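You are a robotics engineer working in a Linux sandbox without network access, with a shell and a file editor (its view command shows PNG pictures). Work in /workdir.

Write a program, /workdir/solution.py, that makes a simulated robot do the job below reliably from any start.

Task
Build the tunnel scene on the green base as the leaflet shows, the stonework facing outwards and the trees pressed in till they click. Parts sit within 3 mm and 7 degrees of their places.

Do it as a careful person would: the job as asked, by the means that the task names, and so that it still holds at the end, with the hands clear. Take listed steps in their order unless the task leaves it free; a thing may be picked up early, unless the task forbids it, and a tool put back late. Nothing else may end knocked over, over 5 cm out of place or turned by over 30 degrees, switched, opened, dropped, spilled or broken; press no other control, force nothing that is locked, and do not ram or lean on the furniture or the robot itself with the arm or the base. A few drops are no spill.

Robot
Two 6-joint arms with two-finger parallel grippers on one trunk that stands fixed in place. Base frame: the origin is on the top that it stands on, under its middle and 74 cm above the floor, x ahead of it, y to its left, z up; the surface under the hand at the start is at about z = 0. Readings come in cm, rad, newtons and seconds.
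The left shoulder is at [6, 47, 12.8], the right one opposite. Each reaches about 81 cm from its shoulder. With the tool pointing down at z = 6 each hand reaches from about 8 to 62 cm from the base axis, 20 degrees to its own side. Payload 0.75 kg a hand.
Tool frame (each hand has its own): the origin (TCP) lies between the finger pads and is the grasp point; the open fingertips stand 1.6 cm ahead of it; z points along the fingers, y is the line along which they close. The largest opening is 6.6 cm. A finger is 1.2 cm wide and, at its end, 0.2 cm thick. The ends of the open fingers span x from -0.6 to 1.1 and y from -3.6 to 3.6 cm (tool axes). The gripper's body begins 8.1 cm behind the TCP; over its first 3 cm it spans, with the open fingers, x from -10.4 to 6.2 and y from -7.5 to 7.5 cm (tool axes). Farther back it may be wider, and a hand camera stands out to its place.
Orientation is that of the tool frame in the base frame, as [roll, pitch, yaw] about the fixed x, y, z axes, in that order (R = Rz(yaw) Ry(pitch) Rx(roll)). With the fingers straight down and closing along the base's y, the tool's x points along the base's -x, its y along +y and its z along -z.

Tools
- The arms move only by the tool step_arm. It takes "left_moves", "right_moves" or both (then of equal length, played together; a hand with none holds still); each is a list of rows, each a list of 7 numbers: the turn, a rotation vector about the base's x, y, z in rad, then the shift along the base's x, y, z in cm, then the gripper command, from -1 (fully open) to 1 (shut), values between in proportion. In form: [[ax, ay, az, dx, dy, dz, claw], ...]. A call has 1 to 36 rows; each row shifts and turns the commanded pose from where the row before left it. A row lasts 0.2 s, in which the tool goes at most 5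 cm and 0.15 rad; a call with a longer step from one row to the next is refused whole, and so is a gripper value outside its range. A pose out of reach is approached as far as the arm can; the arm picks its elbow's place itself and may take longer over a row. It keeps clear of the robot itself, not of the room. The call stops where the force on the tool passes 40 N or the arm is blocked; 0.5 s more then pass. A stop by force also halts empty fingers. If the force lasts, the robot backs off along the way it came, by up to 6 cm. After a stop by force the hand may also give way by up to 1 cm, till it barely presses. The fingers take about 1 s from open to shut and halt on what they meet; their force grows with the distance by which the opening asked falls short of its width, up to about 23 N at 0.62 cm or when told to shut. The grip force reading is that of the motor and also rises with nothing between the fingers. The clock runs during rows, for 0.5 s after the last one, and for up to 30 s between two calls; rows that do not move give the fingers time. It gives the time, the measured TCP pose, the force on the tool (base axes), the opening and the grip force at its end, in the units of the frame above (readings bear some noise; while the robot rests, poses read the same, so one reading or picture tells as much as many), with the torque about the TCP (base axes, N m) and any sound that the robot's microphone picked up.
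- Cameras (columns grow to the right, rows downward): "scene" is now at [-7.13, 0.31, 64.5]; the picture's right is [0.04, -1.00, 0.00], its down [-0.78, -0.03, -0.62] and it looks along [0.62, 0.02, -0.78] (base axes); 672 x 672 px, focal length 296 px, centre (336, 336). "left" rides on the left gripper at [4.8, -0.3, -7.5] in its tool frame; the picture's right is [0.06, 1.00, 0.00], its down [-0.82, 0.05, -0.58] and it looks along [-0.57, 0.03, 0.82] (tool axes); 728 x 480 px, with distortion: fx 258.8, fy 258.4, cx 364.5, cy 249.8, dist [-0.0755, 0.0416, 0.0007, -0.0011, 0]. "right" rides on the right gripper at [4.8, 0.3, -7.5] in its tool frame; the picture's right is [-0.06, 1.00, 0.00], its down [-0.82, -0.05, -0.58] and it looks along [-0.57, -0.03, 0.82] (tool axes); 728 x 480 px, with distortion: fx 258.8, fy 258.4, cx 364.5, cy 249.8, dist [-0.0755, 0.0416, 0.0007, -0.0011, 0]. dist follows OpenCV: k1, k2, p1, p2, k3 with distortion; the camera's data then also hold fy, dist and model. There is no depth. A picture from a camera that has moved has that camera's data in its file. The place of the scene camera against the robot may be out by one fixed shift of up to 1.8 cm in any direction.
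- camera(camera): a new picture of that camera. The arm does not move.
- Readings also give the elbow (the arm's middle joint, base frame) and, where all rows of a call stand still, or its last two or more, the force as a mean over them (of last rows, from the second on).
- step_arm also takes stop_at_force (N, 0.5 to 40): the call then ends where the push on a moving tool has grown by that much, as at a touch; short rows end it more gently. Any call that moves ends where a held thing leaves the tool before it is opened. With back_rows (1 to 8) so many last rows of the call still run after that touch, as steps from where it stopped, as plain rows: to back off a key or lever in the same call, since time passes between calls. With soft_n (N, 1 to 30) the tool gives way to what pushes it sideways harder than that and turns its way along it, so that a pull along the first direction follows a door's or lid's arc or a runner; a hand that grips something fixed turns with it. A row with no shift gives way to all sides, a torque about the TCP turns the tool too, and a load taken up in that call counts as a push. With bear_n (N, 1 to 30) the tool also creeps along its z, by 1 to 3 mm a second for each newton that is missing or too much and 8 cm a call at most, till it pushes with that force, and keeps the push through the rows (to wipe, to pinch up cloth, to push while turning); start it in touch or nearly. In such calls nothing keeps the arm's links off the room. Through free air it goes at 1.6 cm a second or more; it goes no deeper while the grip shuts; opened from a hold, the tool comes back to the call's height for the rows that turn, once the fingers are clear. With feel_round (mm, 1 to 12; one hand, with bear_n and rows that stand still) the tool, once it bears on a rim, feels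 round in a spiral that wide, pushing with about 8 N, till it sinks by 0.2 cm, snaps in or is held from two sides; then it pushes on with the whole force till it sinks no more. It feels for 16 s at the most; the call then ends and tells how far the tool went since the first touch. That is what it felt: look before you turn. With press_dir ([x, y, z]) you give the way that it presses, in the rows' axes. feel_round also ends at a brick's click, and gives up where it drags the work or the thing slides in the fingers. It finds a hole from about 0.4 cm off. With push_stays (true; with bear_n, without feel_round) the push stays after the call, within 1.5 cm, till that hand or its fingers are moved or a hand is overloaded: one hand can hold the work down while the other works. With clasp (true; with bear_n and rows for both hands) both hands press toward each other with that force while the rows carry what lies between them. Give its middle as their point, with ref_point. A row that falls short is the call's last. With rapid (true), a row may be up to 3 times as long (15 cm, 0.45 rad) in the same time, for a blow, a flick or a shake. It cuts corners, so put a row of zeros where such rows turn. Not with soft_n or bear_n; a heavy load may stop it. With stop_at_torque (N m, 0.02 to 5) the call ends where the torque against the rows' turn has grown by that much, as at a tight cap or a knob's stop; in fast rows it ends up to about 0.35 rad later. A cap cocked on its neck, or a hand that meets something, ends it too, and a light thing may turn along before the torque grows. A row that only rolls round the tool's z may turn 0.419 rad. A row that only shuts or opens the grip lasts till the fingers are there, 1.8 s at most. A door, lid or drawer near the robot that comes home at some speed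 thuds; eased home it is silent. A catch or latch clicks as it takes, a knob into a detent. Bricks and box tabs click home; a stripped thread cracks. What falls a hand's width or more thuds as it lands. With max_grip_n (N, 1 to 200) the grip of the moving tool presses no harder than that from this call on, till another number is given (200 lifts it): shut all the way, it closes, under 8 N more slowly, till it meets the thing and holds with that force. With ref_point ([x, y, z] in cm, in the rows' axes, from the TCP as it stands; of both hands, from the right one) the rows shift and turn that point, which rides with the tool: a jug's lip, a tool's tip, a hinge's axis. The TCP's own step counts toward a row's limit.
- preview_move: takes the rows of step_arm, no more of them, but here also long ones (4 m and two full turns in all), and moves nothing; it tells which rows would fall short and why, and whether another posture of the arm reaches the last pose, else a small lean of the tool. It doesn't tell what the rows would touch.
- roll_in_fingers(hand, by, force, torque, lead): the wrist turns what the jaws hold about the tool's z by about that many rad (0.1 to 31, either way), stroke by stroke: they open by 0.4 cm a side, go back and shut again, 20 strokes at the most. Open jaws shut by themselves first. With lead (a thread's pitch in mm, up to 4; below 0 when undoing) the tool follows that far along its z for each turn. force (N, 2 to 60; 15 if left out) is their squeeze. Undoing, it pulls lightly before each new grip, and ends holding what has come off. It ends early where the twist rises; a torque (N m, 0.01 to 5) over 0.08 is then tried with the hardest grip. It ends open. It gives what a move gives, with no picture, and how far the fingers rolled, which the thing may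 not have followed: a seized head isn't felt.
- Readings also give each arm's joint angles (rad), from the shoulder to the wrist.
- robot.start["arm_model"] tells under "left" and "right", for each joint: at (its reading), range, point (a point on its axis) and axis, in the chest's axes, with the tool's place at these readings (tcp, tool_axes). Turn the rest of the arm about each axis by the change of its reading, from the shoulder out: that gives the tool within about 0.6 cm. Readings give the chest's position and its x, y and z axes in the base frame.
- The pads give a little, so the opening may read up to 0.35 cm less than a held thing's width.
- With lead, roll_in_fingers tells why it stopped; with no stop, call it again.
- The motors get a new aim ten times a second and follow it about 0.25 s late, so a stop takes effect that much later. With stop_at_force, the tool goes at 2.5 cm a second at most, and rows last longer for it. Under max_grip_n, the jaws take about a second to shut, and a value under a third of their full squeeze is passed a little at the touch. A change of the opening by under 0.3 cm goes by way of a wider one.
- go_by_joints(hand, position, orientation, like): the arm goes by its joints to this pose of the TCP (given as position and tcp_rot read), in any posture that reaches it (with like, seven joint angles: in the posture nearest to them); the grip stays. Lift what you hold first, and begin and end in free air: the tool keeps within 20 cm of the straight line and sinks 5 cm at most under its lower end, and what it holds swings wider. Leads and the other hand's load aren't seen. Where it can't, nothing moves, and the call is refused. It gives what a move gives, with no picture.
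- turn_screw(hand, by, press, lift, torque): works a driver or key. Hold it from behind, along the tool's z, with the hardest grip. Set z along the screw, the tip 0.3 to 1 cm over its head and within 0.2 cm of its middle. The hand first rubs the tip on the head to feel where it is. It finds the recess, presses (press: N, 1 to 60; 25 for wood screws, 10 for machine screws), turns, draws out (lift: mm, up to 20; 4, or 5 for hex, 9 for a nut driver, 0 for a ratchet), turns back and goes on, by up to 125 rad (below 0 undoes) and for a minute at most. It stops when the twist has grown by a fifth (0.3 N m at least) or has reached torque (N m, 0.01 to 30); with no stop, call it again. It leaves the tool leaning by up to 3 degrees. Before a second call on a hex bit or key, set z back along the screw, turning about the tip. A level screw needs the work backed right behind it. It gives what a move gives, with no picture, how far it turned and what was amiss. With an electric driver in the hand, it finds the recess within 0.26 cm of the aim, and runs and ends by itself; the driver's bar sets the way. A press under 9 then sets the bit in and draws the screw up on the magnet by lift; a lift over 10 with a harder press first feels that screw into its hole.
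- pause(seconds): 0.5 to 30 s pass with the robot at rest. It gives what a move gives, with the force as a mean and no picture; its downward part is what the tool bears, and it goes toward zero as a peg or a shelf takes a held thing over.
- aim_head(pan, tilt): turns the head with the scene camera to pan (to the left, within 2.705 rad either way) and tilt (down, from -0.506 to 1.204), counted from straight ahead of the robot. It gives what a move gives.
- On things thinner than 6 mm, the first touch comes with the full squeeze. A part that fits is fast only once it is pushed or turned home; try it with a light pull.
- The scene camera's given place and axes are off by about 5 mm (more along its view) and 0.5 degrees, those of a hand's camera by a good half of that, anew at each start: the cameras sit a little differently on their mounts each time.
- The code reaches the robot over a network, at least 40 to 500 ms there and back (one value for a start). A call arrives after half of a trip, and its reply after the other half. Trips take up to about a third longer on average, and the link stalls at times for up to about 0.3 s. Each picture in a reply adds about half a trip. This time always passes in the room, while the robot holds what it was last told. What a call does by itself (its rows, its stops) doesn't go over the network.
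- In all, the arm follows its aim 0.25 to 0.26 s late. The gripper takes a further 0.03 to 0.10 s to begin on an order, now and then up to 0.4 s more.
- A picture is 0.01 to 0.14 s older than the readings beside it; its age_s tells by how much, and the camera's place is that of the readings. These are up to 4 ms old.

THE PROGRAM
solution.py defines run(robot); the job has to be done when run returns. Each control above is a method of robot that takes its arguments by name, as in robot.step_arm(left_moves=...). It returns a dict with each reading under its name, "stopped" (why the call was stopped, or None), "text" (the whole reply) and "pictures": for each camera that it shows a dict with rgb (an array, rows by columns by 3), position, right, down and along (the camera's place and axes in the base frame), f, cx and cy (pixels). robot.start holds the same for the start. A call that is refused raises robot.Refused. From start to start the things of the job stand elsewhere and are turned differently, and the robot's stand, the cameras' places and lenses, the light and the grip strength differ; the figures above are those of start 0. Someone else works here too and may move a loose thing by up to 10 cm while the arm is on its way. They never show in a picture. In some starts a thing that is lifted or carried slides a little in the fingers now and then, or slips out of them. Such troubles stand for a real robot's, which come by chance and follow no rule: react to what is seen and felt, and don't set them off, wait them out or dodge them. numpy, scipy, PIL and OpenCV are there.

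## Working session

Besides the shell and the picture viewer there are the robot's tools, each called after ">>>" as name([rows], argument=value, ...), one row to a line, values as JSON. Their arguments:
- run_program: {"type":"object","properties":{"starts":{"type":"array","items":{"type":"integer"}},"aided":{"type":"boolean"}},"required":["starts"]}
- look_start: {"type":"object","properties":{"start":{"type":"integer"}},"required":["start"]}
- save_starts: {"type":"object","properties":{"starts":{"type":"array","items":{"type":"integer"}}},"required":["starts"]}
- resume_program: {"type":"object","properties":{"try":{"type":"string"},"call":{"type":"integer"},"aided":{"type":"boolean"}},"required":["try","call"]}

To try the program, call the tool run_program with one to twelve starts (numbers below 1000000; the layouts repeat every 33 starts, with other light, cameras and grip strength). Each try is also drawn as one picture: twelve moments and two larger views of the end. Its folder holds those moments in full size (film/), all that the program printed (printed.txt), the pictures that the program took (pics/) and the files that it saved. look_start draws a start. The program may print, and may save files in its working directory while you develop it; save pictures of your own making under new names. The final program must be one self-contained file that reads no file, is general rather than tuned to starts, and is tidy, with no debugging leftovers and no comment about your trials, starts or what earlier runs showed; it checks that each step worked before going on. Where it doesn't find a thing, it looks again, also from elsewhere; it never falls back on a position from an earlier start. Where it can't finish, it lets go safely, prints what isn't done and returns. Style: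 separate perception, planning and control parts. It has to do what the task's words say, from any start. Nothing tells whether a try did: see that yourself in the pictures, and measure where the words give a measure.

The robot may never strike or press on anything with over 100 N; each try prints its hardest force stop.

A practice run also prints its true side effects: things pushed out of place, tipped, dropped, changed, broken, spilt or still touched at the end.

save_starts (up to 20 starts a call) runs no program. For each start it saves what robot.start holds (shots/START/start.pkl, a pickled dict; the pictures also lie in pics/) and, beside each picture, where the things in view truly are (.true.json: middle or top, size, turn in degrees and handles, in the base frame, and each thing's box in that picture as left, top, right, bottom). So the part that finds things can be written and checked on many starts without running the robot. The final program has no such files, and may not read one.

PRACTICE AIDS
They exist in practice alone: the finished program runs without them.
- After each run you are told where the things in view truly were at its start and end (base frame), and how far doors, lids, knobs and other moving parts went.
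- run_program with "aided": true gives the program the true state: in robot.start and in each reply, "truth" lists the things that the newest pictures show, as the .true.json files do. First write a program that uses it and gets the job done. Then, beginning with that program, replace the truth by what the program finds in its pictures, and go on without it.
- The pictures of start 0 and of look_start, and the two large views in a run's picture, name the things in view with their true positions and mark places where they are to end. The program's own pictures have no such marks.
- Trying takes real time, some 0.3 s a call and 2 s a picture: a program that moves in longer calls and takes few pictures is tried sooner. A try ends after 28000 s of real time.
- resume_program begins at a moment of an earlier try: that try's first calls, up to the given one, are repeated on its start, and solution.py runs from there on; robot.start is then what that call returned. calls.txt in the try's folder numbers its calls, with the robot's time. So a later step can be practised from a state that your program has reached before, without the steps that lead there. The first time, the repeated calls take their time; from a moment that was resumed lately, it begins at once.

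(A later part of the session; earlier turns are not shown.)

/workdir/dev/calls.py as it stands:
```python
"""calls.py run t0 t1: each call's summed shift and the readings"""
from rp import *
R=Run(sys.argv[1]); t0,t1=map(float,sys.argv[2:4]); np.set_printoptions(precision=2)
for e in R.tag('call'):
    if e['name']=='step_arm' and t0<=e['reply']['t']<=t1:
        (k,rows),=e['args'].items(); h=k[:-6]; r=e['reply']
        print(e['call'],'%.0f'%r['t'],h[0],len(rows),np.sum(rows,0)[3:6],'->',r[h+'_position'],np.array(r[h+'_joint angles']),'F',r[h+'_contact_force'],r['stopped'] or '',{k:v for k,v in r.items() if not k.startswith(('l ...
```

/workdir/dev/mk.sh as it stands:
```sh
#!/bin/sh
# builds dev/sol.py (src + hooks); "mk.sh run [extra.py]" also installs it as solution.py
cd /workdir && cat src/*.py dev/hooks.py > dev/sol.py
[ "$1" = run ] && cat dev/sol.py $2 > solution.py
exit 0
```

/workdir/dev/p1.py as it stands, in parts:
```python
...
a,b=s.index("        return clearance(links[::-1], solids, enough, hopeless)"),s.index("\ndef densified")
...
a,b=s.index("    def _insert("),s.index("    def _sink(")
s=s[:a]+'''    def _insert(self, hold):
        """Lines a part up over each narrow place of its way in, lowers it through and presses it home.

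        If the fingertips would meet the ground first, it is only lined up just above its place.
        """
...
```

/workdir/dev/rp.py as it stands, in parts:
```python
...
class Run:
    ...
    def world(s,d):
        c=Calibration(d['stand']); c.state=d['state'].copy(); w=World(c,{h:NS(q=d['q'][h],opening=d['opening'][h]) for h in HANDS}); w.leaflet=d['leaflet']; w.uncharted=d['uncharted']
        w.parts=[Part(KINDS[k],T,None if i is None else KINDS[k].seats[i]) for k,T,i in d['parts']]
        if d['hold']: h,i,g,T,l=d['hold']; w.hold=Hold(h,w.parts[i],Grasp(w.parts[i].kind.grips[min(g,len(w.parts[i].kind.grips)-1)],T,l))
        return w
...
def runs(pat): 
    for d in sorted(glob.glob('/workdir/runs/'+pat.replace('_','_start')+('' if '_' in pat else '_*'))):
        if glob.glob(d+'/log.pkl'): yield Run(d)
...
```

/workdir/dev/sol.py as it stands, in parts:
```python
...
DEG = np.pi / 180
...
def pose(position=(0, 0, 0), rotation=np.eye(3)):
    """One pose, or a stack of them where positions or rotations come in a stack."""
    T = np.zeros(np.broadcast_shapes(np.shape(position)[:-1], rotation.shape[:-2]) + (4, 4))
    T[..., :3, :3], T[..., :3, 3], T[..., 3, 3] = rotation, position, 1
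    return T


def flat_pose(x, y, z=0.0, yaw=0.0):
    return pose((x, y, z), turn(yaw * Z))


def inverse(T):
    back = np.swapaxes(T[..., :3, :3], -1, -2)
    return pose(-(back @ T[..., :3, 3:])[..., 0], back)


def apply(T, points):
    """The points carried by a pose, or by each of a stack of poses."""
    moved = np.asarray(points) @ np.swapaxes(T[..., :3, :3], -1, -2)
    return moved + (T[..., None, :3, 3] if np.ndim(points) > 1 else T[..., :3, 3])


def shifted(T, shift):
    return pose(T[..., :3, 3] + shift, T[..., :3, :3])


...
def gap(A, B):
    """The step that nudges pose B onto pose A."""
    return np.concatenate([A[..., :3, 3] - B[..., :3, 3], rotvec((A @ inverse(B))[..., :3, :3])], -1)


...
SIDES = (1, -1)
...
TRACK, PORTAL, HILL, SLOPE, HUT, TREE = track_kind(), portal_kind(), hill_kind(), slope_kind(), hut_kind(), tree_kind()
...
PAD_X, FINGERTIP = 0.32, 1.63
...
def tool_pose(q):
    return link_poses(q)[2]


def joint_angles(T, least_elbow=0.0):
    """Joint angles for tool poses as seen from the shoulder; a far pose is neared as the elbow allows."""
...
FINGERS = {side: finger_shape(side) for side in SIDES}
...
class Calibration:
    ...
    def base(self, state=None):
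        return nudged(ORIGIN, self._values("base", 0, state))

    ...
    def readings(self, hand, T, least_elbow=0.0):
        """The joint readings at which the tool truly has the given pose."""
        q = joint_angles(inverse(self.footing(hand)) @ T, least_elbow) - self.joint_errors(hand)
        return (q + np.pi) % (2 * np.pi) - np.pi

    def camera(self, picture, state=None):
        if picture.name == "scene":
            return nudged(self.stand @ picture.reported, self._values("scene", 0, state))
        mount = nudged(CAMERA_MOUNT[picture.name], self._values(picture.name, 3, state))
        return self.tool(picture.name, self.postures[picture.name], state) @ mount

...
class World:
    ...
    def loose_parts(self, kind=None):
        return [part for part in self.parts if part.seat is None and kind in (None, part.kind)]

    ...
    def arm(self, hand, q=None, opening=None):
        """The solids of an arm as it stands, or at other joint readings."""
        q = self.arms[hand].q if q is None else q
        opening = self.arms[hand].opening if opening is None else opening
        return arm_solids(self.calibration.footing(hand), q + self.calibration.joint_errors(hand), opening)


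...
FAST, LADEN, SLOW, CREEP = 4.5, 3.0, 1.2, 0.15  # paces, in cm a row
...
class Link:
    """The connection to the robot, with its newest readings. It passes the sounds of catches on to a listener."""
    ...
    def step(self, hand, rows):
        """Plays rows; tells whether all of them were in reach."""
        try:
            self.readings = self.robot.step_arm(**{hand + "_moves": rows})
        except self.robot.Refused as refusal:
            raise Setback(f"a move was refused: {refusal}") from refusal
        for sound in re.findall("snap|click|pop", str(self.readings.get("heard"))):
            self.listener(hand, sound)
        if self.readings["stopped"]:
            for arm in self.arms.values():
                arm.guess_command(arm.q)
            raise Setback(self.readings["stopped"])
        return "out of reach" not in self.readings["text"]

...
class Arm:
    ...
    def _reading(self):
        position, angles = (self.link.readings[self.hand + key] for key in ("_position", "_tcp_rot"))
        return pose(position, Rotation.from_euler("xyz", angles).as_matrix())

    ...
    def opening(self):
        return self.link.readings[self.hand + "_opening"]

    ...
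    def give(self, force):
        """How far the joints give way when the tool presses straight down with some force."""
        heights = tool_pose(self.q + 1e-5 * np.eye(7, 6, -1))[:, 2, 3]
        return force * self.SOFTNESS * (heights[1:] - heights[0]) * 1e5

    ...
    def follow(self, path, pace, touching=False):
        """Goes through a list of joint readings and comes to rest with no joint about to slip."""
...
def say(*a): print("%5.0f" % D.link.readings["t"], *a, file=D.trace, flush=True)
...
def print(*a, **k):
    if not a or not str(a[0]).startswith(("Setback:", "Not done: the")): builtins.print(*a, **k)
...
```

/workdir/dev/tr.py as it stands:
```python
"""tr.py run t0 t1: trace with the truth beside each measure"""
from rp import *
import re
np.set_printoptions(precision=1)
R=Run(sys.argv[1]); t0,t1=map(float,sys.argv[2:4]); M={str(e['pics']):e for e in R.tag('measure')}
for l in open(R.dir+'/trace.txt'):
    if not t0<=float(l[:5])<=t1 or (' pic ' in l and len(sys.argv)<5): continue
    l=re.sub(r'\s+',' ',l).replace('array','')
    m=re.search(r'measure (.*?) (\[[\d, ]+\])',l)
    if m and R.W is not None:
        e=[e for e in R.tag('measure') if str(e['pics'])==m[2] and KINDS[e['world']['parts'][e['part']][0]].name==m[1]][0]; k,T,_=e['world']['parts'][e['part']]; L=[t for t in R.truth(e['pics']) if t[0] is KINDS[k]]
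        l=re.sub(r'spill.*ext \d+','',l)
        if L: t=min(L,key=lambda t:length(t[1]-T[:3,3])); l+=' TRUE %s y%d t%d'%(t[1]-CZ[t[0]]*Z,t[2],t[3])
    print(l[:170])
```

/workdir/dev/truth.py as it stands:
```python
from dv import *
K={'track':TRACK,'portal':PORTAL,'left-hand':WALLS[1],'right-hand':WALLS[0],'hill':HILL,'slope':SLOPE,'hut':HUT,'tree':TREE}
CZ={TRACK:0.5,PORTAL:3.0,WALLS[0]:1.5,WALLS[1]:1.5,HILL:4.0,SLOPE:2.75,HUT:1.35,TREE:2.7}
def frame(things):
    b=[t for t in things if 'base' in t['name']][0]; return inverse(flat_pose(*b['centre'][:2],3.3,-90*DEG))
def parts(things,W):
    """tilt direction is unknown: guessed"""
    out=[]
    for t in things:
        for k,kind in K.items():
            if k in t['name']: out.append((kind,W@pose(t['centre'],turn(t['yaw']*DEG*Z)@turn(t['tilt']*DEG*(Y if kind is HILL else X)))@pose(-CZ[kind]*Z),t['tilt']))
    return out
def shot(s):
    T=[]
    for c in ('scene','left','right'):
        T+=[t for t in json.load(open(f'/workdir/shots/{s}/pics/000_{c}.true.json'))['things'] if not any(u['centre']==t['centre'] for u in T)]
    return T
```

```bash
cd /workdir/dev; ./py tr.py 020_187 860 972 | cut -c1-150; cat an6.py | head -30; cat > t56.py <<'E'
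"""t56.py run name t0 t1: truth track of things by name (changes only), relative to true base"""
from rp import *
R=Run(sys.argv[1]); last={}
for n,e in R.cam.items():
    if not float(sys.argv[3])<=e['t']<=float(sys.argv[4]): continue
    T=e['reply'].get('truth',[]); b=[t for t in T if 'base' in t['name']]
    if not b: continue
    W=inverse(flat_pose(*b[0]['centre'][:2],3.3,b[0]['yaw']*DEG))
    for t in T:
        if sys.argv[2] in t['name']:
            c=apply(W,t['centre']); key=tuple(np.round(c[:2]/6.8+.0)+np.sign(c[:2].round())); v=(*c.round(2),t['yaw'],t['tilt'])
            if key not in last or abs(np.subtract(v,last[key])*(1,1,1,.03,.05)).max()>.06: print('t%.0f'%e['t'],n,np.array(v)); last[key]=v
E
./py t56.py 020_187 portal 520 1100
```

```text
 868 measure track [145, 146] agr 0.72 sup 0.96  [ 0.01 -0.05 -0.08 -0.68 0.11 -0.2 ]  TRUE [ 7.5  0.  -0.3] y0 t0
 868 measure track [145, 146] agr 0.78 sup 0.85  [ 0.01 -0.02 -0.04 -0.46 0.16 0.07]  TRUE [ 7.5  0.  -0.3] y0 t0
 868 measure portal [145, 146] agr 0.52 sup 0.54  [-0. -0.01 -0.04 -0.08 -0.08 0.2 ]  TRUE [-3.4  0.   0. ] y-90 t0
 868 measure portal [145, 146] agr 0.46 sup 0.54  [-0.03 -0. 0. -0.03 -0.85 -0.16]  TRUE [-3.4  0.   0. ] y-90 t0
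 868 measure right-hand wall [145, 146] agr 0.79 sup 0.83  [-0. -0.02 -0.04 0.16 -0.07 -0.11]  TRUE [3.4 7.5 0. ] y90 t0
 868 measure right-hand wall [145, 146] agr 0.81 sup 0.86  [-0.01 -0.03 -0.03 -0.21 -0.11 0.07]  TRUE [3.4 7.5 0. ] y90 t0
 868 measure left-hand wall [145, 146] agr 0.78 sup 0.87  [-0.01 -0.03 -0.03 0. 0.11 0.22]  TRUE [ 3.4 -7.6  0. ] y90 t0
 868 measure left-hand wall [145, 146] agr 0.75 sup 0.69  [ 0.01 0.01 -0.01 -0.07 -0.02 0.01]  TRUE [ 3.4 -7.6  0. ] y90 t0
 876 grip left 6.6 6.59 
 880 plan hill [0. 0.] ('right', 0, 'from', ([ 30.06, -27.84, -2.5 ]), 'to', ([-0. , -0. , 0.02]), 'tilt 30', 'call', 457) 
 882 grip right 6.6 6.49 
 887 measure hill [148] agr 0.68 sup 0.86  [-0. -0.04 -0.02 0.46 0.09 -0.02]  TRUE [ 30.  -27.9  -2.5] y-34 t0
 891 trim 2 [-0. 0.02 0.09 0.68 0.35 -0.18] 
 895 trim 2 [0.03 0.02 0.07 0.31 0.04 0.08] 
 897 grip right 0 5.73 
 921 measure hill [149, 150] agr 0.58 sup 0.68  [ 0.02 0.02 0.06 -0.39 -0.04 0. ]  TRUE [0.1 0.2 8.3] y0 t1
 926 trim 3 [ 0.04 0.01 -0.01 0.63 -0.07 -0.16] 
 930 lower 2 [-0.08 0.15 -0.39] [4.0, 17.3, 2.6] 
 930 measure hill [151, 152] agr 0.57 sup 0.67  [-0.01 0. -0.02 0.2 0.04 0.08]  TRUE [-0.1  0.2  6.2] y0 t1
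 934 trim 2 [ 0.02 0.04 0.13 0.33 0.28 -0.21] 
 939 lower 2 [0.05 0.03 4.89] [-2.9, -9.9, -2.1] 
 939 SETBACK the hill has met something on its way in 
 941 plan hill [0. 0.] ('right', 0, 'from', ([ 30.05, -27.88, -2.53]), 'to', ([-0.01, 0. , 0.02]), 'tilt 30', 'call', 486) 
 952 measure hill [153, 154] agr 0.67 sup 0.71  [ 0.01 -0.02 0.01 -0.25 -0.19 -0.06]  TRUE [0.1 0.1 9. ] y0 t0
 954 trim 1 [ 0.04 0.02 -0.27 0.53 0.34 -0.26] 
 959 lower 3 [-0.13 0.11 -0.46] [4.2, 16.0, 3.7] 
 959 measure hill [155, 156] agr 0.62 sup 0.79  [-0.03 0.01 -0.02 0.12 0.07 -0. ]  TRUE [-0.2  0.1  6.2] y0 t0
 963 trim 2 [-0.05 -0.01 0.04 0.17 0.5 -0.17] 
 969 lower 2 [-0.12 0. 4.89] [0.2, 4.6, 4.6] 
 969 SETBACK the hill has met something on its way in 
 971 plan hill [0. 0.] ('right', 0, 'from', ([ 30.05, -27.88, -2.53]), 'to', ([ -7.5, -25.5, -2.5]), 'tilt 30', 'call', 503) 
"""an6.py run kind: believed and true pose relative to the nearest seat (true base of that moment)"""
from rp import *
np.set_printoptions(precision=2,floatmode='fixed',sign=' ')
for R in runs(sys.argv[1]):
    for e in R.tag('measure'):
        w=R.world(e['world']); k=KINDS[e['world']['parts'][e['part']][0]]
        if sys.argv[2] not in k.name or not e['result']: continue
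        if len(sys.argv)>3 and not float(sys.argv[3])<=e['t']<=float(sys.argv[4]): continue
        T=inverse(w.calibration.base())@e['result']['pose']; s=min(k.seats,key=lambda s:length(s[:3,3]-T[:3,3])); d=T[:3,3]-s[:3,3]
        if length(d)>k.depth+.25: continue
        per=360/k.symmetry; yaw=((np.arctan2(T[1,0],T[0,0])-np.arctan2(s[1,0],s[0,0]))/DEG+per/2)%per-per/2
        tr=[t for n in e['pics'] for t in R.cam[n]['reply'].get('truth',[])]; b=[t for t in tr if 'base' in t['name']]; out=''
        if b:
            b=b[0]; W=inverse(flat_pose(*b["centre"][:2], b["centre"][2] + 1.1, b["yaw"] * DEG))
            c=[(apply(W,t['centre'])-apply(s,CZ[k]*Z),t['yaw']-b['yaw'],t['tilt']) for t in tr if k.name in t['name']]
            if c: c=min(c,key=lambda c:length(c[0])); out='TRUE %s y%d t%d base %s y%d'%(np.round(c[0],1).tolist(),*c[1:],np.round(apply(R.W,b['centre'])[:2],1).tolist(),b['yaw']+90)
        B=w.calibration.base()
        print(R.name[4:],'%4.0f'%e['t'],'H' if w.hold else '-',d,'yaw %.1f lean %.1f %.1f'%(yaw,*(T[:2,2]/DEG)),'base %.2f %.2f %.1f'%(*B[:2,3],np.arctan2(B[1,0],B[0,0])/DEG),out.replace(', ',' '))
t527 91 [-24.5   8.9   2.  -90.    0. ]
t527 91 [3.2 0.  3.  0.  2. ]
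t555 93 [  -3.6    0.     5.8 -180.     0. ]
t563 95 [ -3.3   0.    4.2 180.    0. ]
t568 97 [  -3.4    0.     3.  -180.     0. ]
t952 153 [2.9 0.  3.  0.  8. ]
```

```bash
cd /workdir/dev; cat > t57.py <<'E'
"""straighten events: tip path relative to the portal's seat plane, truth before/after"""
from rp import *
np.set_printoptions(precision=2,floatmode='fixed',sign=' ')
def true_portal(R,n,x):
    T=R.cam[n]['reply'].get('truth',[]); b=[t for t in T if 'base' in t['name']]
    if not b: return None
    W=inverse(flat_pose(*b[0]['centre'][:2],3.3,b[0]['yaw']*DEG))
    c=[(apply(W,t['centre'])[0].round(1),t['tilt']) for t in T if 'portal' in t['name'] and abs(apply(W,t['centre'])[0]-x)<1.5]
    return c and '%.1f/%d'%c[0]
for R in runs(sys.argv[1]):
    for i,e in enumerate(R.log):
        if e['tag']!='straighten': continue
        w=R.world(e['world']); p=[p for p in w.loose_parts(PORTAL) if abs(p.pose[0,3])<5][0]; x=p.pose[0,3]; sg=np.sign(p.pose[0,2]); out=[]; n0=[k for k in R.cam if R.cam[k]['t']<=e['t']][-1]
        for f in R.log[i+1:]:
            if f['tag']=='placed': w=R.world(f['world']); n=f['n']
            if f['tag']=='measure': break
            if f['tag']=='follow':
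                for q in (f['goal'],f['end']):
                    tool=inverse(w.calibration.base())@w.calibration.tool(f['hand'],q); c=np.vstack([apply(tool,FINGERS[s].hulls[0].points) for s in SIDES]); c=c[np.argsort(c[:,2])[:8]]
                    d=(sg*(c[:,0]-3.4*np.sign(x))).min()-.3
                    if d<.9 and c[:,2].max()<7: out.append('%.2f'%d+(' (y%.1f z%.1f..%.1f tilt %.0f)'%(c[:,1].mean(),c[:,2].min(),c[:,2].max(),np.arccos(-tool[2,2])/DEG))*(q is f['end']))
        print(R.name,'t%.0f'%e['t'],'x %.1f lean %.1f'%(x,p.pose[0,2]/DEG),true_portal(R,n0,x),out,'->',true_portal(R,n,x))
E
./py t57.py 020; ./py t57.py 017; ./py t57.py 016;  ./py t57.py 015
```

```text
020_165 t335 x 3.3 lean -7.7 2.9/8 ['-0.05', '0.18 (y-0.1 z5.9..6.2 tilt 24)', '-7.31', '-7.42 (y-0.9 z4.0..4.1 tilt 15)', '-5.36', '-5.45 (y1.7 z5.3..5.6 tilt 20)'] -> 2.9/8
020_165 t371 x 3.2 lean -7.4 2.9/8 ['-0.05', '0.16 (y0.0 z6.0..6.4 tilt 23)', '-6.89', '-6.70 (y-1.6 z3.9..4.0 tilt 11)', '-5.90', '-5.78 (y2.4 z5.1..5.5 tilt 18)'] -> 3.4/0
020_172 t686 x 3.4 lean 8.6 3.9/8 ['-0.05', '0.08 (y0.1 z6.0..6.3 tilt 22)'] -> 3.4/0
020_175 t1358 x -3.2 lean -10.4 -3.9/8 ['-0.05', '-0.03 (y-0.1 z5.6..5.9 tilt 22)'] -> -3.5/2
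020_177 t368 x 3.4 lean 8.8 3.9/8 ['-0.05', '0.12 (y0.0 z5.7..6.0 tilt 22)'] -> 3.3/0
020_178 t522 x -3.2 lean -10.3 -3.9/8 ['-0.05', '0.07 (y0.0 z5.6..5.8 tilt 22)'] -> -3.9/8
020_178 t554 x -3.3 lean -8.9 -3.9/8 ['-0.05', '0.03 (y-0.0 z5.6..5.8 tilt 22)'] -> -3.4/0
020_180 t1148 x -3.3 lean -9.8 -3.9/8 ['-0.05', '0.04 (y-0.1 z5.5..5.9 tilt 22)'] -> -3.9/8
020_180 t1179 x -3.3 lean -9.4 -3.9/8 ['-0.05', '0.00 (y-0.1 z5.6..5.9 tilt 23)'] -> -3.4/0
020_184 t1294 x 3.1 lean 10.9 3.9/8 ['-0.05', '0.08 (y-0.2 z5.8..5.9 tilt 22)'] -> 3.4/0
020_190 t459 x -3.5 lean 9.3 -2.9/8 ['-0.05', '-0.23 (y0.3 z5.9..6.3 tilt 22)', '-6.01', '-5.95 (y0.6 z6.2..6.7 tilt 44)', '-6.29', '-6.21 (y-4.7 z3.9..4.3 tilt 24)'] -> -3.4/0
020_191 t420 x 3.2 lean 10.8 3.9/8 ['-0.05', '0.01 (y0.1 z5.9..6.1 tilt 22)'] -> 3.3/0
020_196 t814 x 3.3 lean -8.1 2.9/8 ['-0.04', '0.08 (y0.0 z5.7..6.0 tilt 21)', '-7.06', '-7.02 (y-3.3 z4.6..5.0 tilt 34)'] -> 3.4/0
017_132 t409 x 3.3 lean -8.3 2.9/8 ['-0.06', '0.16 (y0.1 z5.9..6.0 tilt 22)', '-7.16', '-7.14 (y-1.2 z4.0..4.2 tilt 10)'] -> 3.5/2
017_132 t1150 x 3.3 lean 9.4 3.9/8 ['-0.05', '-0.04 (y0.0 z5.8..6.1 tilt 22)'] -> 3.4/0
017_137 t456 x -3.3 lean 8.1 -2.9/8 ['-0.05', '0.09 (y-0.0 z5.6..6.1 tilt 25)', '-6.98', '-7.13 (y1.1 z4.4..4.5 tilt 6)', '-7.41', '-7.44 (y-2.1 z4.8..5.4 tilt 36)'] -> -3.5/0
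017_142 t759 x -3.6 lean 12.3 -2.9/8 ['-0.05', '-0.01 (y0.1 z5.6..6.0 tilt 25)', '-5.66', '-5.50 (y-0.3 z5.8..6.3 tilt 23)', '-5.26', '-5.16 (y5.8 z4.0..4.3 tilt 17)'] -> -3.4/0
017_147 t626 x 3.2 lean -7.5 2.9/8 ['-0.05', '0.09 (y-0.1 z5.6..6.0 tilt 23)', '-7.70', '-7.62 (y-0.4 z4.3..4.3 tilt 1)', '-8.28', '-8.13 (y3.5 z3.3..3.9 tilt 35)'] -> 3.4/0
017_157 t694 x 3.2 lean -7.5 2.9/8 ['-0.05', '0.20 (y-0.1 z5.8..6.1 tilt 22)', '-4.99', '-5.05 (y1.0 z4.9..5.5 tilt 40)', '-8.51', '-8.46 (y-2.9 z4.1..4.4 tilt 21)'] -> 3.4/0
016_19 t563 x 3.4 lean 8.3 3.9/8 ['0.06', '0.20 (y-0.0 z5.7..6.1 tilt 22)'] -> 3.3/0Traceback (most recent call last):
  File "/workdir/dev/t57.py", line 13, in <module>
    w=R.world(e['world']); p=[p for p in w.loose_parts(PORTAL) if abs(p.pose[0,3])<5][0]; x=p.pose[0,3]; sg=np.sign(p.pose[0,2]); out=[]; n0=[k for k in R.cam if R.cam[k]['t']<=e['t']][-1]
                             ~~~~~~~~~~~~~~~~~~~~~~~~~~~~~~~~~~~~~~~~~~~~~~~~~~~~~~~~^^^
IndexError: list index out of range
```

```bash
cd /workdir/dev; cat > t58.py <<'E'
"""portal releases: lean in hand, tool offset through the release, outcome"""
from rp import *
for R in runs(sys.argv[1]):
    M=[(i,e) for i,e in enumerate(R.log) if e['tag']=='measure']
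    for (i,e),(j,f) in zip(M,M[1:]):
        if not(e['world']['hold'] and not f['world']['hold'] and e['result'] and f['result']): continue
        w=R.world(e['world']); h=w.hold
        if h.part.kind is not PORTAL: continue
        B=inverse(w.calibration.base()); T=B@e['result']['pose']; x=3.4*np.sign(T[0,3]); out=[]
        tool=B@w.tool(h.hand); p0=R.cam[e['pics'][-1]]['reply'][h.hand+'_position']; pad=apply(tool,(PAD_X,0,1.4))
        for c in R.log[i:j]:
            if c['tag']=='call' and c['name']=='step_arm':
                d=np.subtract(c['reply'][h.hand+'_position'],p0); out.append('%+.2f,%+.2f/%.1f'%(pad[0]-x-d[1],d[2],c['reply'][h.hand+'_opening']))
        print(R.name[4:],'t%.0f'%e['t'],'%+.0f'%x,'foot %+.2f z %+.2f lean %+.1f tool %+.1f pad %+.2f'%(T[0,3]-x,T[2,3],T[0,2]/DEG,-tool[0,2]/DEG,pad[0]-x),*out,'=> %+.1f'%((B@f['result']['pose'])[0,2]/DEG))
E
./py t58.py 020; ./py t58.py 017
```

```text
Traceback (most recent call last):
  File "/workdir/dev/t58.py", line 10, in <module>
    tool=B@w.tool(h.hand); p0=R.cam[e['pics'][-1]]['reply'][h.hand+'_position']; pad=apply(tool,(PAD_X,0,1.4))
                              ~~~~~~~~~~~~~~~~~~~~~~~~~~~~~^^^^^^^^^^^^^^^^^^^^
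KeyError: 'left_position'
Traceback (most recent call last):
  File "/workdir/dev/t58.py", line 10, in <module>
    tool=B@w.tool(h.hand); p0=R.cam[e['pics'][-1]]['reply'][h.hand+'_position']; pad=apply(tool,(PAD_X,0,1.4))
                              ~~~~~~~~~~~~~~~~~~~~~~~~~~~~~^^^^^^^^^^^^^^^^^^^^
KeyError: 'left_position'
```

```bash
cd /workdir/dev; sed -i "s/p0=R.cam\[e\['pics'\]\[-1\]\]\['reply'\]/p0=[c for c in R.log[:i] if c['tag']=='call' and c['name']=='step_arm'][-1]['reply']/" t58.py; ./py t58.py 020; ./py t58.py 017
```

```text
165 t316 +3 foot +0.01 z -0.03 lean -0.3 tool -0.2 pad -0.02 +0.07,+0.31/0.5 +0.14,+0.33/0.8 +0.20,+0.31/2.1 +0.03,+2.52/2.1 => -7.7
165 t452 -3 foot -0.07 z -0.06 lean +0.3 tool +0.2 pad -0.09 -0.08,+0.00/0.5 -0.07,+0.00/0.8 -0.07,-0.07/2.1 -0.08,+2.40/2.1 => -0.2
166 t358 +3 foot -0.00 z -0.07 lean +0.3 tool +0.3 pad +0.02 -0.00,+0.10/0.5 +0.02,+0.06/1.0 -0.03,+0.11/2.1 -0.06,+2.48/2.1 => +0.0
166 t417 -3 foot -0.02 z -0.04 lean +0.5 tool +0.4 pad +0.02 -0.00,+0.01/0.5 -0.02,+0.02/1.0 -0.03,+0.03/2.1 -0.02,+2.40/2.1 => +0.3
172 t663 +3 foot -0.11 z +0.05 lean +0.3 tool +0.2 pad -0.09 -0.09,+0.09/0.5 -0.09,+0.10/1.0 -0.09,+0.10/2.1 -0.01,+2.42/2.1 => +8.4
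172 t781 -3 foot -0.02 z -0.06 lean +0.3 tool +0.1 pad +0.01 +0.03,+0.00/0.5 +0.06,+0.01/1.0 -0.02,+0.01/2.1 -0.09,+2.32/2.1 => +0.0
175 t445 +3 foot -0.03 z -0.06 lean -0.2 tool -0.2 pad -0.05 -0.07,+0.00/0.5 -0.07,+0.00/1.0 -0.07,+0.01/2.1 -0.11,+2.31/2.1 => +0.3
175 t516 -3 foot -0.08 z -0.03 lean +0.1 tool +0.2 pad -0.05 -0.04,+0.00/0.5 +0.00,+0.00/1.0 -0.08,+0.01/2.1 -0.20,+2.22/2.1 => +0.1
177 t349 +3 foot -0.01 z -0.04 lean +0.1 tool +0.1 pad +0.00 -0.03,+0.31/0.5 +0.02,+0.31/0.8 +0.07,+0.32/2.1 +0.03,+2.89/2.1 => +8.4
177 t445 -3 foot +0.06 z -0.06 lean -0.3 tool -0.3 pad +0.03 +0.03,+0.00/0.5 +0.10,+0.00/0.8 +0.06,+0.00/2.1 +0.07,+2.36/2.1 => -0.3
178 t438 +3 foot -0.03 z -0.05 lean +0.4 tool +0.3 pad +0.01 -0.00,+0.02/0.5 -0.01,+0.03/1.0 -0.02,+0.01/2.1 +0.03,+2.30/2.1 => +0.1
178 t500 -3 foot -0.06 z -0.08 lean +0.0 tool +0.1 pad -0.05 +0.00,+0.00/0.5 +0.00,+0.00/1.0 -0.04,+0.00/2.1 +0.00,+2.32/2.1 => -8.5
180 t375 +3 foot +0.03 z -0.05 lean +0.3 tool +0.3 pad +0.07 +0.01,+0.10/0.5 +0.06,+0.11/0.8 +0.01,+0.14/2.1 -0.03,+2.40/2.1 => +0.1
180 t453 -3 foot -0.15 z -0.07 lean +0.2 tool +0.1 pad -0.15 -0.06,-0.03/0.5 -0.01,-0.02/0.8 +0.00,-0.04/2.1 -0.04,+2.20/2.1 => +0.5
184 t634 +3 foot -0.01 z -0.02 lean +0.1 tool +0.4 pad -0.00 -0.01,+0.16/0.5 -0.01,+0.49/0.8 +0.04,+0.51/2.1 -0.01,+3.07/2.1 => +1.6
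184 t715 -3 foot +0.08 z -0.05 lean +0.1 tool +0.1 pad +0.09 +0.06,+0.05/0.5 +0.06,+0.11/0.8 +0.09,+0.18/2.1 +0.36,+2.64/2.1 => -0.2
187 t510 +3 foot -0.04 z -0.04 lean +0.2 tool +0.2 pad -0.03 -0.04,+0.01/0.5 -0.06,+0.00/0.8 +0.02,+0.03/2.1 +0.13,+2.28/2.1 => -1.7
187 t568 -3 foot -0.04 z -0.04 lean -0.0 tool -0.1 pad -0.06 -0.05,+0.01/0.5 -0.02,+0.02/0.8 +0.09,+0.03/2.1 +0.24,+2.38/2.1 => -0.1
190 t370 +3 foot -0.03 z -0.03 lean +0.2 tool +0.3 pad -0.00 -0.00,+0.00/0.5 -0.12,+0.00/0.8 -0.03,+0.02/2.1 -0.02,+2.35/2.1 => -0.1
190 t437 -3 foot -0.01 z -0.06 lean -0.2 tool +0.1 pad +0.02 +0.03,+0.00/0.5 +0.04,+0.01/0.8 +0.05,+0.01/2.1 +0.12,+2.43/2.1 => +7.6
191 t396 +3 foot -0.07 z -0.05 lean +0.0 tool +0.1 pad -0.06 -0.03,+0.00/0.5 +0.00,+0.03/0.8 +0.05,+0.03/2.1 -0.08,+2.20/2.1 => +8.4
191 t522 -3 foot -0.10 z -0.08 lean +0.1 tool +0.2 pad -0.10 +0.00,+0.09/0.5 -0.03,+0.15/0.8 -0.08,+0.16/2.1 -0.12,+2.36/2.1 => +0.4
196 t374 +3 foot -0.04 z -0.03 lean -0.3 tool -0.1 pad -0.07 -0.07,+0.00/0.5 -0.02,+0.00/1.0 +0.04,-0.02/2.1 +0.03,+2.41/2.1 => +0.2
196 t440 -3 foot -0.05 z -0.06 lean +0.5 tool +0.5 pad -0.00 -0.01,+0.01/0.5 -0.04,+0.01/1.0 -0.03,-0.01/2.1 -0.06,+2.04/2.1 => +0.2
132 t388 +3 foot -0.10 z -0.05 lean -0.2 tool +0.3 pad -0.09 -0.13,+0.33/0.5 -0.18,+0.40/1.0 -0.06,-0.05/2.1 -0.07,+2.73/2.1 => -8.0
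132 t504 -3 foot +0.00 z -0.03 lean -0.1 tool -0.0 pad -0.00 -0.02,+0.01/0.5 -0.01,+0.02/1.0 -0.00,+0.03/2.1 +0.15,+2.24/2.1 => +0.1
133 t1066 +3 foot +0.01 z -0.03 lean +0.1 tool -0.0 pad +0.02 -0.02,+0.02/0.5 -0.06,+0.03/0.8 +0.07,+0.04/2.1 +0.09,+2.39/2.1 => +0.1
133 t1135 -3 foot -0.06 z +0.02 lean +0.1 tool +0.1 pad -0.04 -0.04,+0.04/0.5 -0.00,+0.07/0.8 +0.05,+0.06/2.1 +0.14,+2.27/2.1 => +1.6
137 t374 +3 foot -0.08 z -0.02 lean +0.6 tool +0.5 pad -0.03 -0.03,+0.02/0.5 -0.04,+0.03/0.8 -0.08,+0.14/2.1 -0.02,+2.40/2.1 => +0.3
137 t438 -3 foot -0.03 z -0.02 lean +0.4 tool +0.3 pad -0.00 +0.01,+0.01/0.5 +0.05,+0.01/0.8 +0.01,+0.05/2.1 +0.03,+2.36/2.1 => +7.8
139 t687 +3 foot -0.03 z -0.06 lean +0.0 tool -0.0 pad -0.04 -0.00,+0.24/0.5 +0.02,+0.25/1.0 +0.03,+0.26/2.1 +0.08,+2.56/2.1 => +2.4
139 t756 -3 foot -0.07 z -0.01 lean +0.4 tool +0.5 pad -0.02 -0.03,+0.02/0.5 -0.02,+0.03/1.0 -0.00,+0.03/2.1 -0.05,+2.32/2.1 => +0.5
142 t680 +3 foot -0.01 z -0.03 lean -0.3 tool -0.3 pad -0.03 -0.02,+0.00/0.5 -0.02,+0.01/0.8 -0.01,+0.01/2.1 -0.03,+2.25/2.1 => +0.0
142 t740 -3 foot +0.01 z -0.04 lean +0.3 tool +0.3 pad +0.05 +0.01,+0.01/0.5 +0.02,+0.02/0.8 +0.06,+0.02/2.1 -0.08,+2.20/2.1 => +7.6
144 t389 +3 foot +0.01 z -0.02 lean +0.4 tool +0.4 pad +0.05 +0.06,+0.00/0.5 +0.06,+0.01/0.8 +0.06,+0.01/2.1 +0.01,+2.34/2.1 => +0.1
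144 t450 -3 foot -0.06 z -0.04 lean +0.2 tool +0.2 pad -0.04 -0.04,+0.01/0.5 -0.05,+0.02/0.8 -0.06,+0.02/2.1 +0.01,+2.40/2.1 => +0.5
145 t710 +3 foot -0.04 z -0.01 lean -0.1 tool -0.0 pad -0.04 -0.06,+0.01/0.5 -0.07,+0.02/0.8 -0.08,+0.03/2.1 -0.03,+2.27/2.1 => +0.1
145 t793 -3 foot -0.04 z -0.04 lean -0.2 tool -0.1 pad -0.04 -0.02,+0.00/0.5 -0.05,+0.00/0.8 -0.04,+0.00/2.1 -0.12,+2.26/2.1 => +0.1
147 t337 +3 foot +0.07 z -0.04 lean +0.1 tool +0.1 pad +0.12 +0.07,+0.12/0.5 +0.07,+0.28/1.0 +0.10,+0.30/2.1 +0.11,+2.64/2.1 => -2.7
147 t405 -3 foot +0.02 z -0.08 lean +0.1 tool +0.2 pad +0.05 +0.06,+0.01/0.5 +0.08,+0.02/0.8 +0.10,+0.03/2.1 +0.24,+2.36/2.1 => -0.1
157 t369 +3 foot -0.13 z -0.02 lean +0.1 tool +0.3 pad -0.10 -0.13,+0.03/0.5 -0.14,+0.05/1.0 -0.16,+0.08/2.1 -0.05,+2.59/2.1 => -1.4
157 t449 -3 foot -0.01 z -0.03 lean -0.6 tool -0.4 pad -0.10 -0.08,+0.01/0.5 -0.02,+0.02/1.0 +0.01,+0.02/2.1 +0.03,+2.45/2.1 => -0.3
158 t372 +3 foot +0.05 z -0.06 lean -0.2 tool -0.3 pad +0.03 +0.04,+0.00/0.5 +0.08,+0.00/0.8 +0.12,+0.00/2.1 +0.15,+2.17/2.1 => -0.1
158 t449 -3 foot -0.04 z -0.05 lean -0.2 tool -0.2 pad -0.08 -0.09,+0.04/0.5 -0.15,+0.05/0.8 -0.19,+0.05/2.1 -0.18,+2.46/2.1 => -1.5
163 t370 +3 foot -0.04 z -0.05 lean -0.3 tool -0.3 pad -0.08 -0.09,+0.00/0.5 -0.10,+0.01/1.0 -0.12,+0.02/2.1 -0.21,+2.40/2.1 => +0.1
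163 t448 -3 foot -0.01 z -0.01 lean +0.0 tool +0.1 pad +0.01 +0.05,+0.00/0.5 +0.02,+0.01/1.0 -0.01,+0.02/2.1 -0.24,+2.35/2.1 => +0.1
```

```bash
cd /workdir/dev; ./py calls.py 020_191 394 404 | cut -c1-200; ./py calls.py 020_190 435 445 | cut -c1-200; cat > /workdir/solution.py <<'E'
def run(robot):
    def show(tag, r): print(tag, round(r['t'],1) if 't' in r else '', r.get('left_opening'), [(t['centre'], t['tilt']) for t in r.get('truth', []) if 'portal' in t['name'] and t['centre'][2] > 6])
    show('start', robot.start)
    for claw in (0.73, 0.73, 0.36, 0.36, 0.36):
        show(claw, robot.step_arm(left_moves=[[0,0,0,0,0,0,claw]]*2))
        show('  cam', robot.camera(camera='right'))
E
```

```text
173 396 l 7 [-0.2   0.1  -0.57] -> [39.43, 1.62, 10.4] [ 1.    0.7   0.    0.95 -0.2   1.37  1.02] F [1.8, -2.3, 0.9]  {"left joints allow a turn about the tool's z of": [4.014, -1.92]}
176 399 l 4 [ 0.11 -0.05  0.15] -> [39.45, 1.59, 10.4] [ 1.    0.69  0.    0.95 -0.2   1.37  1.02] F [3.9, -7.2, 2.3]  {"left joints allow a turn about the tool's z of": [4.014, -1.92]}
177 401 l 2 [0. 0. 0.] -> [39.49, 1.56, 10.43] [ 1.    0.69  0.    0.95 -0.2   1.37  1.02] F [2.9, -4.2, 1.2]  {"left joints allow a turn about the tool's z of": [4.014, -1.92]}
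178 403 l 2 [0. 0. 0.] -> [39.52, 1.51, 10.43] [ 1.    0.69  0.    0.95 -0.2   1.36  1.02] F [2.2, -5.3, 1.3]  {"left joints allow a turn about the tool's z of": [4.014, -1.92]}
206 437 l 7 [-0.15  0.19 -0.4 ] -> [33.38, 3.05, 10.32] [ 1.04  0.56  0.    1.18 -0.08  1.34 -2.03] F [5.1, -9.0, 3.5]  {"left joints allow a turn about the tool's z of": [0.873, -5.061]}
209 440 l 4 [ 0.09 -0.15  0.09] -> [33.39, 3.04, 10.32] [ 1.04  0.56  0.    1.18 -0.08  1.34 -2.03] F [2.7, -3.5, 0.3]  {"left joints allow a turn about the tool's z of": [0.873, -5.061]}
210 441 l 2 [0. 0. 0.] -> [33.4, 3.03, 10.33] [ 1.04  0.56  0.    1.18 -0.08  1.34 -2.03] F [2.4, -3.4, 0.2]  {"left joints allow a turn about the tool's z of": [0.873, -5.061]}
211 443 l 2 [0. 0. 0.] -> [33.41, 3.02, 10.33] [ 1.04  0.56  0.    1.18 -0.08  1.34 -2.03] F [3.2, -4.0, -0.1]  {"left joints allow a turn about the tool's z of": [0.873, -5.061]}
212 445 l 7 [-0.37  0.03  2.56] -> [32.99, 2.95, 12.75] [ 1.05  0.54  0.    1.13 -0.07  1.41 -2.03] F [0.5, -1.5, -0.9]  {"left joints allow a turn about the tool's z of": [0.873, -5.061]}
```

>>> resume_program(try="020_start191", call=177, aided=true)

```text
start 191: the program ran to its end; ended at 411 s after 10 calls; force stops 0; side effects: none; picture: runs/021_start191/film.png
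truly, at the start (base frame, cm): scenic base middle [39.3, 4.5, 2.2], turned -91.0 degrees; double track middle [23.4, 4.7, 2.3], turned -91.0 degrees; painted portal middle [48.5, 28.9, 5.3], turned -91.0 degrees; painted left-hand wall middle [38.5, 33.0, 3.8], turned -91.0 degrees; painted right-hand wall middle [38.4, 25.1, 3.8], turned -91.0 degrees; grassy slope middle [36.7, -20.7, 4.6], turned -114.0 degrees; double track middle [23.1, -19.3, 2.3], turned -91.0 degrees; painted portal middle [43.5, 29.0, 5.3], turned -91.0 degrees; painted left-hand wall middle [33.5, 33.1, 3.8], turned -91.0 degrees; painted right-hand wall middle [33.4, 25.1, 3.8], turned -91.0 degrees; grassy slope middle [36.2, -31.1, 4.0], turned -115.0 degrees; hollow hill middle [48.7, -33.6, 4.8], turned -104.0 degrees; lineside hut middle [46.6, -23.7, 2.5], turned 75.0 degrees; model tree middle [24.0, 15.0, 2.4], turned 108.0 degrees; model tree middle [15.0, 8.1, 3.5], turned -74.0 degrees; model tree middle [30.4, 39.3, 3.5], turned -27.0 degrees
truly, at the end (base frame, cm): scenic base middle [39.3, 4.5, 2.2], turned -91.0 degrees; double track middle [39.3, 12.0, 3.5], turned -91.0 degrees; painted portal middle [48.5, 28.9, 5.3], turned -91.0 degrees; painted left-hand wall middle [38.5, 33.0, 3.8], turned -91.0 degrees; painted right-hand wall middle [38.4, 25.1, 3.8], turned -91.0 degrees; grassy slope middle [36.7, -20.7, 4.6], turned -114.0 degrees; double track middle [39.2, -2.9, 3.5], turned -91.0 degrees; painted portal middle [39.2, 1.1, 6.3], turned -1.0 degrees; painted left-hand wall middle [33.5, 33.1, 3.8], turned -91.0 degrees; painted right-hand wall middle [33.4, 25.1, 3.8], turned -91.0 degrees; grassy slope middle [36.3, -31.1, 4.0], turned -115.0 degrees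; hollow hill middle [48.7, -33.6, 4.8], turned -104.0 degrees; lineside hut middle [46.6, -23.7, 2.5], turned 75.0 degrees; model tree middle [24.0, 15.0, 2.4], turned 108.0 degrees; model tree middle [15.0, 8.1, 3.5], turned -74.0 degrees; model tree middle [30.4, 39.3, 3.5], turned -27.0 degrees
start 401.3 0.82 [([39.2, 1.2, 6.3], 1)]
0.73 402.6 0.82 [([39.2, 1.2, 6.3], 0)]
  cam  None [([39.2, 1.2, 6.3], 1)]
0.73 404.4 0.82 [([39.2, 1.1, 6.3], 0)]
  cam  None [([39.2, 1.2, 6.3], 1)]
0.36 406.7 2.12 [([39.2, 1.1, 6.3], 0)]
  cam  None [([39.2, 1.1, 6.3], 0)]
0.36 408.4 2.12 [([39.2, 1.1, 6.3], 0)]
  cam  None [([39.2, 1.1, 6.3], 0)]
0.36 410.1 2.12 [([39.2, 1.1, 6.3], 0)]
  cam  None [([39.2, 1.1, 6.3], 0)]
```

```bash
cd /workdir/dev; cat > x_rel.py <<'E'
def main(robot):
    link=Link(robot); arm=link.arms['left']; rng=np.random.default_rng(1); T0=tool_pose(arm.q); res={}
    def tilt(): return [t['tilt'] for t in link.readings.get('truth', []) if 'portal' in t['name'] and t['centre'][2] > 6][0]
    def rows(ops): arm.claw=float(1-2*ops[-1]/6.6); link.step('left',[[0]*6+[float(1-2*o/6.6)] for o in ops])
    S={'A':[[.9]*2,[2.1]*2],'B':[[.9]*20,[2.1]*2],'C':[[.35]*2+[.7]*8,[2.1]*2],'D':[[.35]*2+[.7]*5+[1.05]*5+[1.4,1.75,2.1]],'E':[[2.1]*2]}
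    for k in range(12):
        for name,calls in S.items():
            rows([0,0]); d=rng.normal(size=3)*(.05,.05,0)
            arm.follow([joint_angles(shifted(T0,d+.3*Z))],SLOW,touching=True)
            arm.follow([joint_angles(shifted(T0,d-.15*Z))-arm.give(3.5)],.35,touching=True); z=tool_pose(arm.q)[2,3]
            arm.follow([arm.q],SLOW,touching=True); g=gap(tool_pose(arm.q),T0); ops=[]
            for c in calls: rows(c); ops.append(arm.opening)
            t=[tilt()]
            for _ in range(2): rows([2.1]*4); t.append(tilt())
            res.setdefault(name,[]).append('%d%d%d'%tuple(t)); say(name,g[:3],ops,t)
    for k,v in res.items(): print(k,*v)
def verdict(robot): pass
E
./mk.sh run dev/x_rel.py
```

```text
(no output)
```

>>> resume_program(try="020_start191", call=177, aided=true)

```text
start 191: the program ran to its end; ended at 1335 s after 456 calls; force stops 0; side effects: none; picture: runs/022_start191/film.png
truly, at the start (base frame, cm): scenic base middle [39.3, 4.5, 2.2], turned -91.0 degrees; double track middle [23.4, 4.7, 2.3], turned -91.0 degrees; painted portal middle [48.5, 28.9, 5.3], turned -91.0 degrees; painted left-hand wall middle [38.5, 33.0, 3.8], turned -91.0 degrees; painted right-hand wall middle [38.4, 25.1, 3.8], turned -91.0 degrees; grassy slope middle [36.7, -20.7, 4.6], turned -114.0 degrees; double track middle [23.1, -19.3, 2.3], turned -91.0 degrees; painted portal middle [43.5, 29.0, 5.3], turned -91.0 degrees; painted left-hand wall middle [33.5, 33.1, 3.8], turned -91.0 degrees; painted right-hand wall middle [33.4, 25.1, 3.8], turned -91.0 degrees; grassy slope middle [36.2, -31.1, 4.0], turned -115.0 degrees; hollow hill middle [48.7, -33.6, 4.8], turned -104.0 degrees; lineside hut middle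 [46.6, -23.7, 2.5], turned 75.0 degrees; model tree middle [24.0, 15.0, 2.4], turned 108.0 degrees; model tree middle [15.0, 8.1, 3.5], turned -74.0 degrees; model tree middle [30.4, 39.3, 3.5], turned -27.0 degrees
truly, at the end (base frame, cm): scenic base middle [39.3, 4.5, 2.2], turned -91.0 degrees; double track middle [39.4, 12.0, 3.5], turned -91.0 degrees; painted portal middle [48.5, 28.9, 5.3], turned -91.0 degrees; painted left-hand wall middle [38.5, 33.0, 3.8], turned -91.0 degrees; painted right-hand wall middle [38.4, 25.0, 3.8], turned -91.0 degrees; grassy slope middle [36.7, -20.7, 4.6], turned -114.0 degrees; double track middle [39.3, -2.9, 3.5], turned -91.0 degrees; painted portal middle [39.3, -0.1, 6.4], turned -1.0 degrees; painted left-hand wall middle [33.5, 33.1, 3.8], turned -91.0 degrees; painted right-hand wall middle [33.4, 25.1, 3.8], turned -91.0 degrees; grassy slope middle [36.3, -31.3, 4.0], turned -114.0 degrees; hollow hill middle [48.7, -33.6, 4.8], turned -104.0 degrees; lineside hut middle [46.6, -23.7, 2.5], turned 75.0 degrees; model tree middle [24.0, 15.0, 2.4], turned 108.0 degrees; model tree middle [15.0, 8.1, 3.5], turned -74.0 degrees; model tree middle [30.4, 39.3, 3.5], turned -27.0 degrees
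A 777 000 555 111 000 666 000 000 333 171717 191919 202020
B 000 000 777 000 000 000 222 222 000 181818 191919 202020
C 555 222 000 666 222 333 222 000 222 181818 192020 202020
D 000 000 000 000 333 111 333 000 222 191919 202020 202020
E 666 555 000 222 444 555 555 333 888 191919 202020 202020
0 setbacks t 1335 cpu 3 mem 91 pics 0
```

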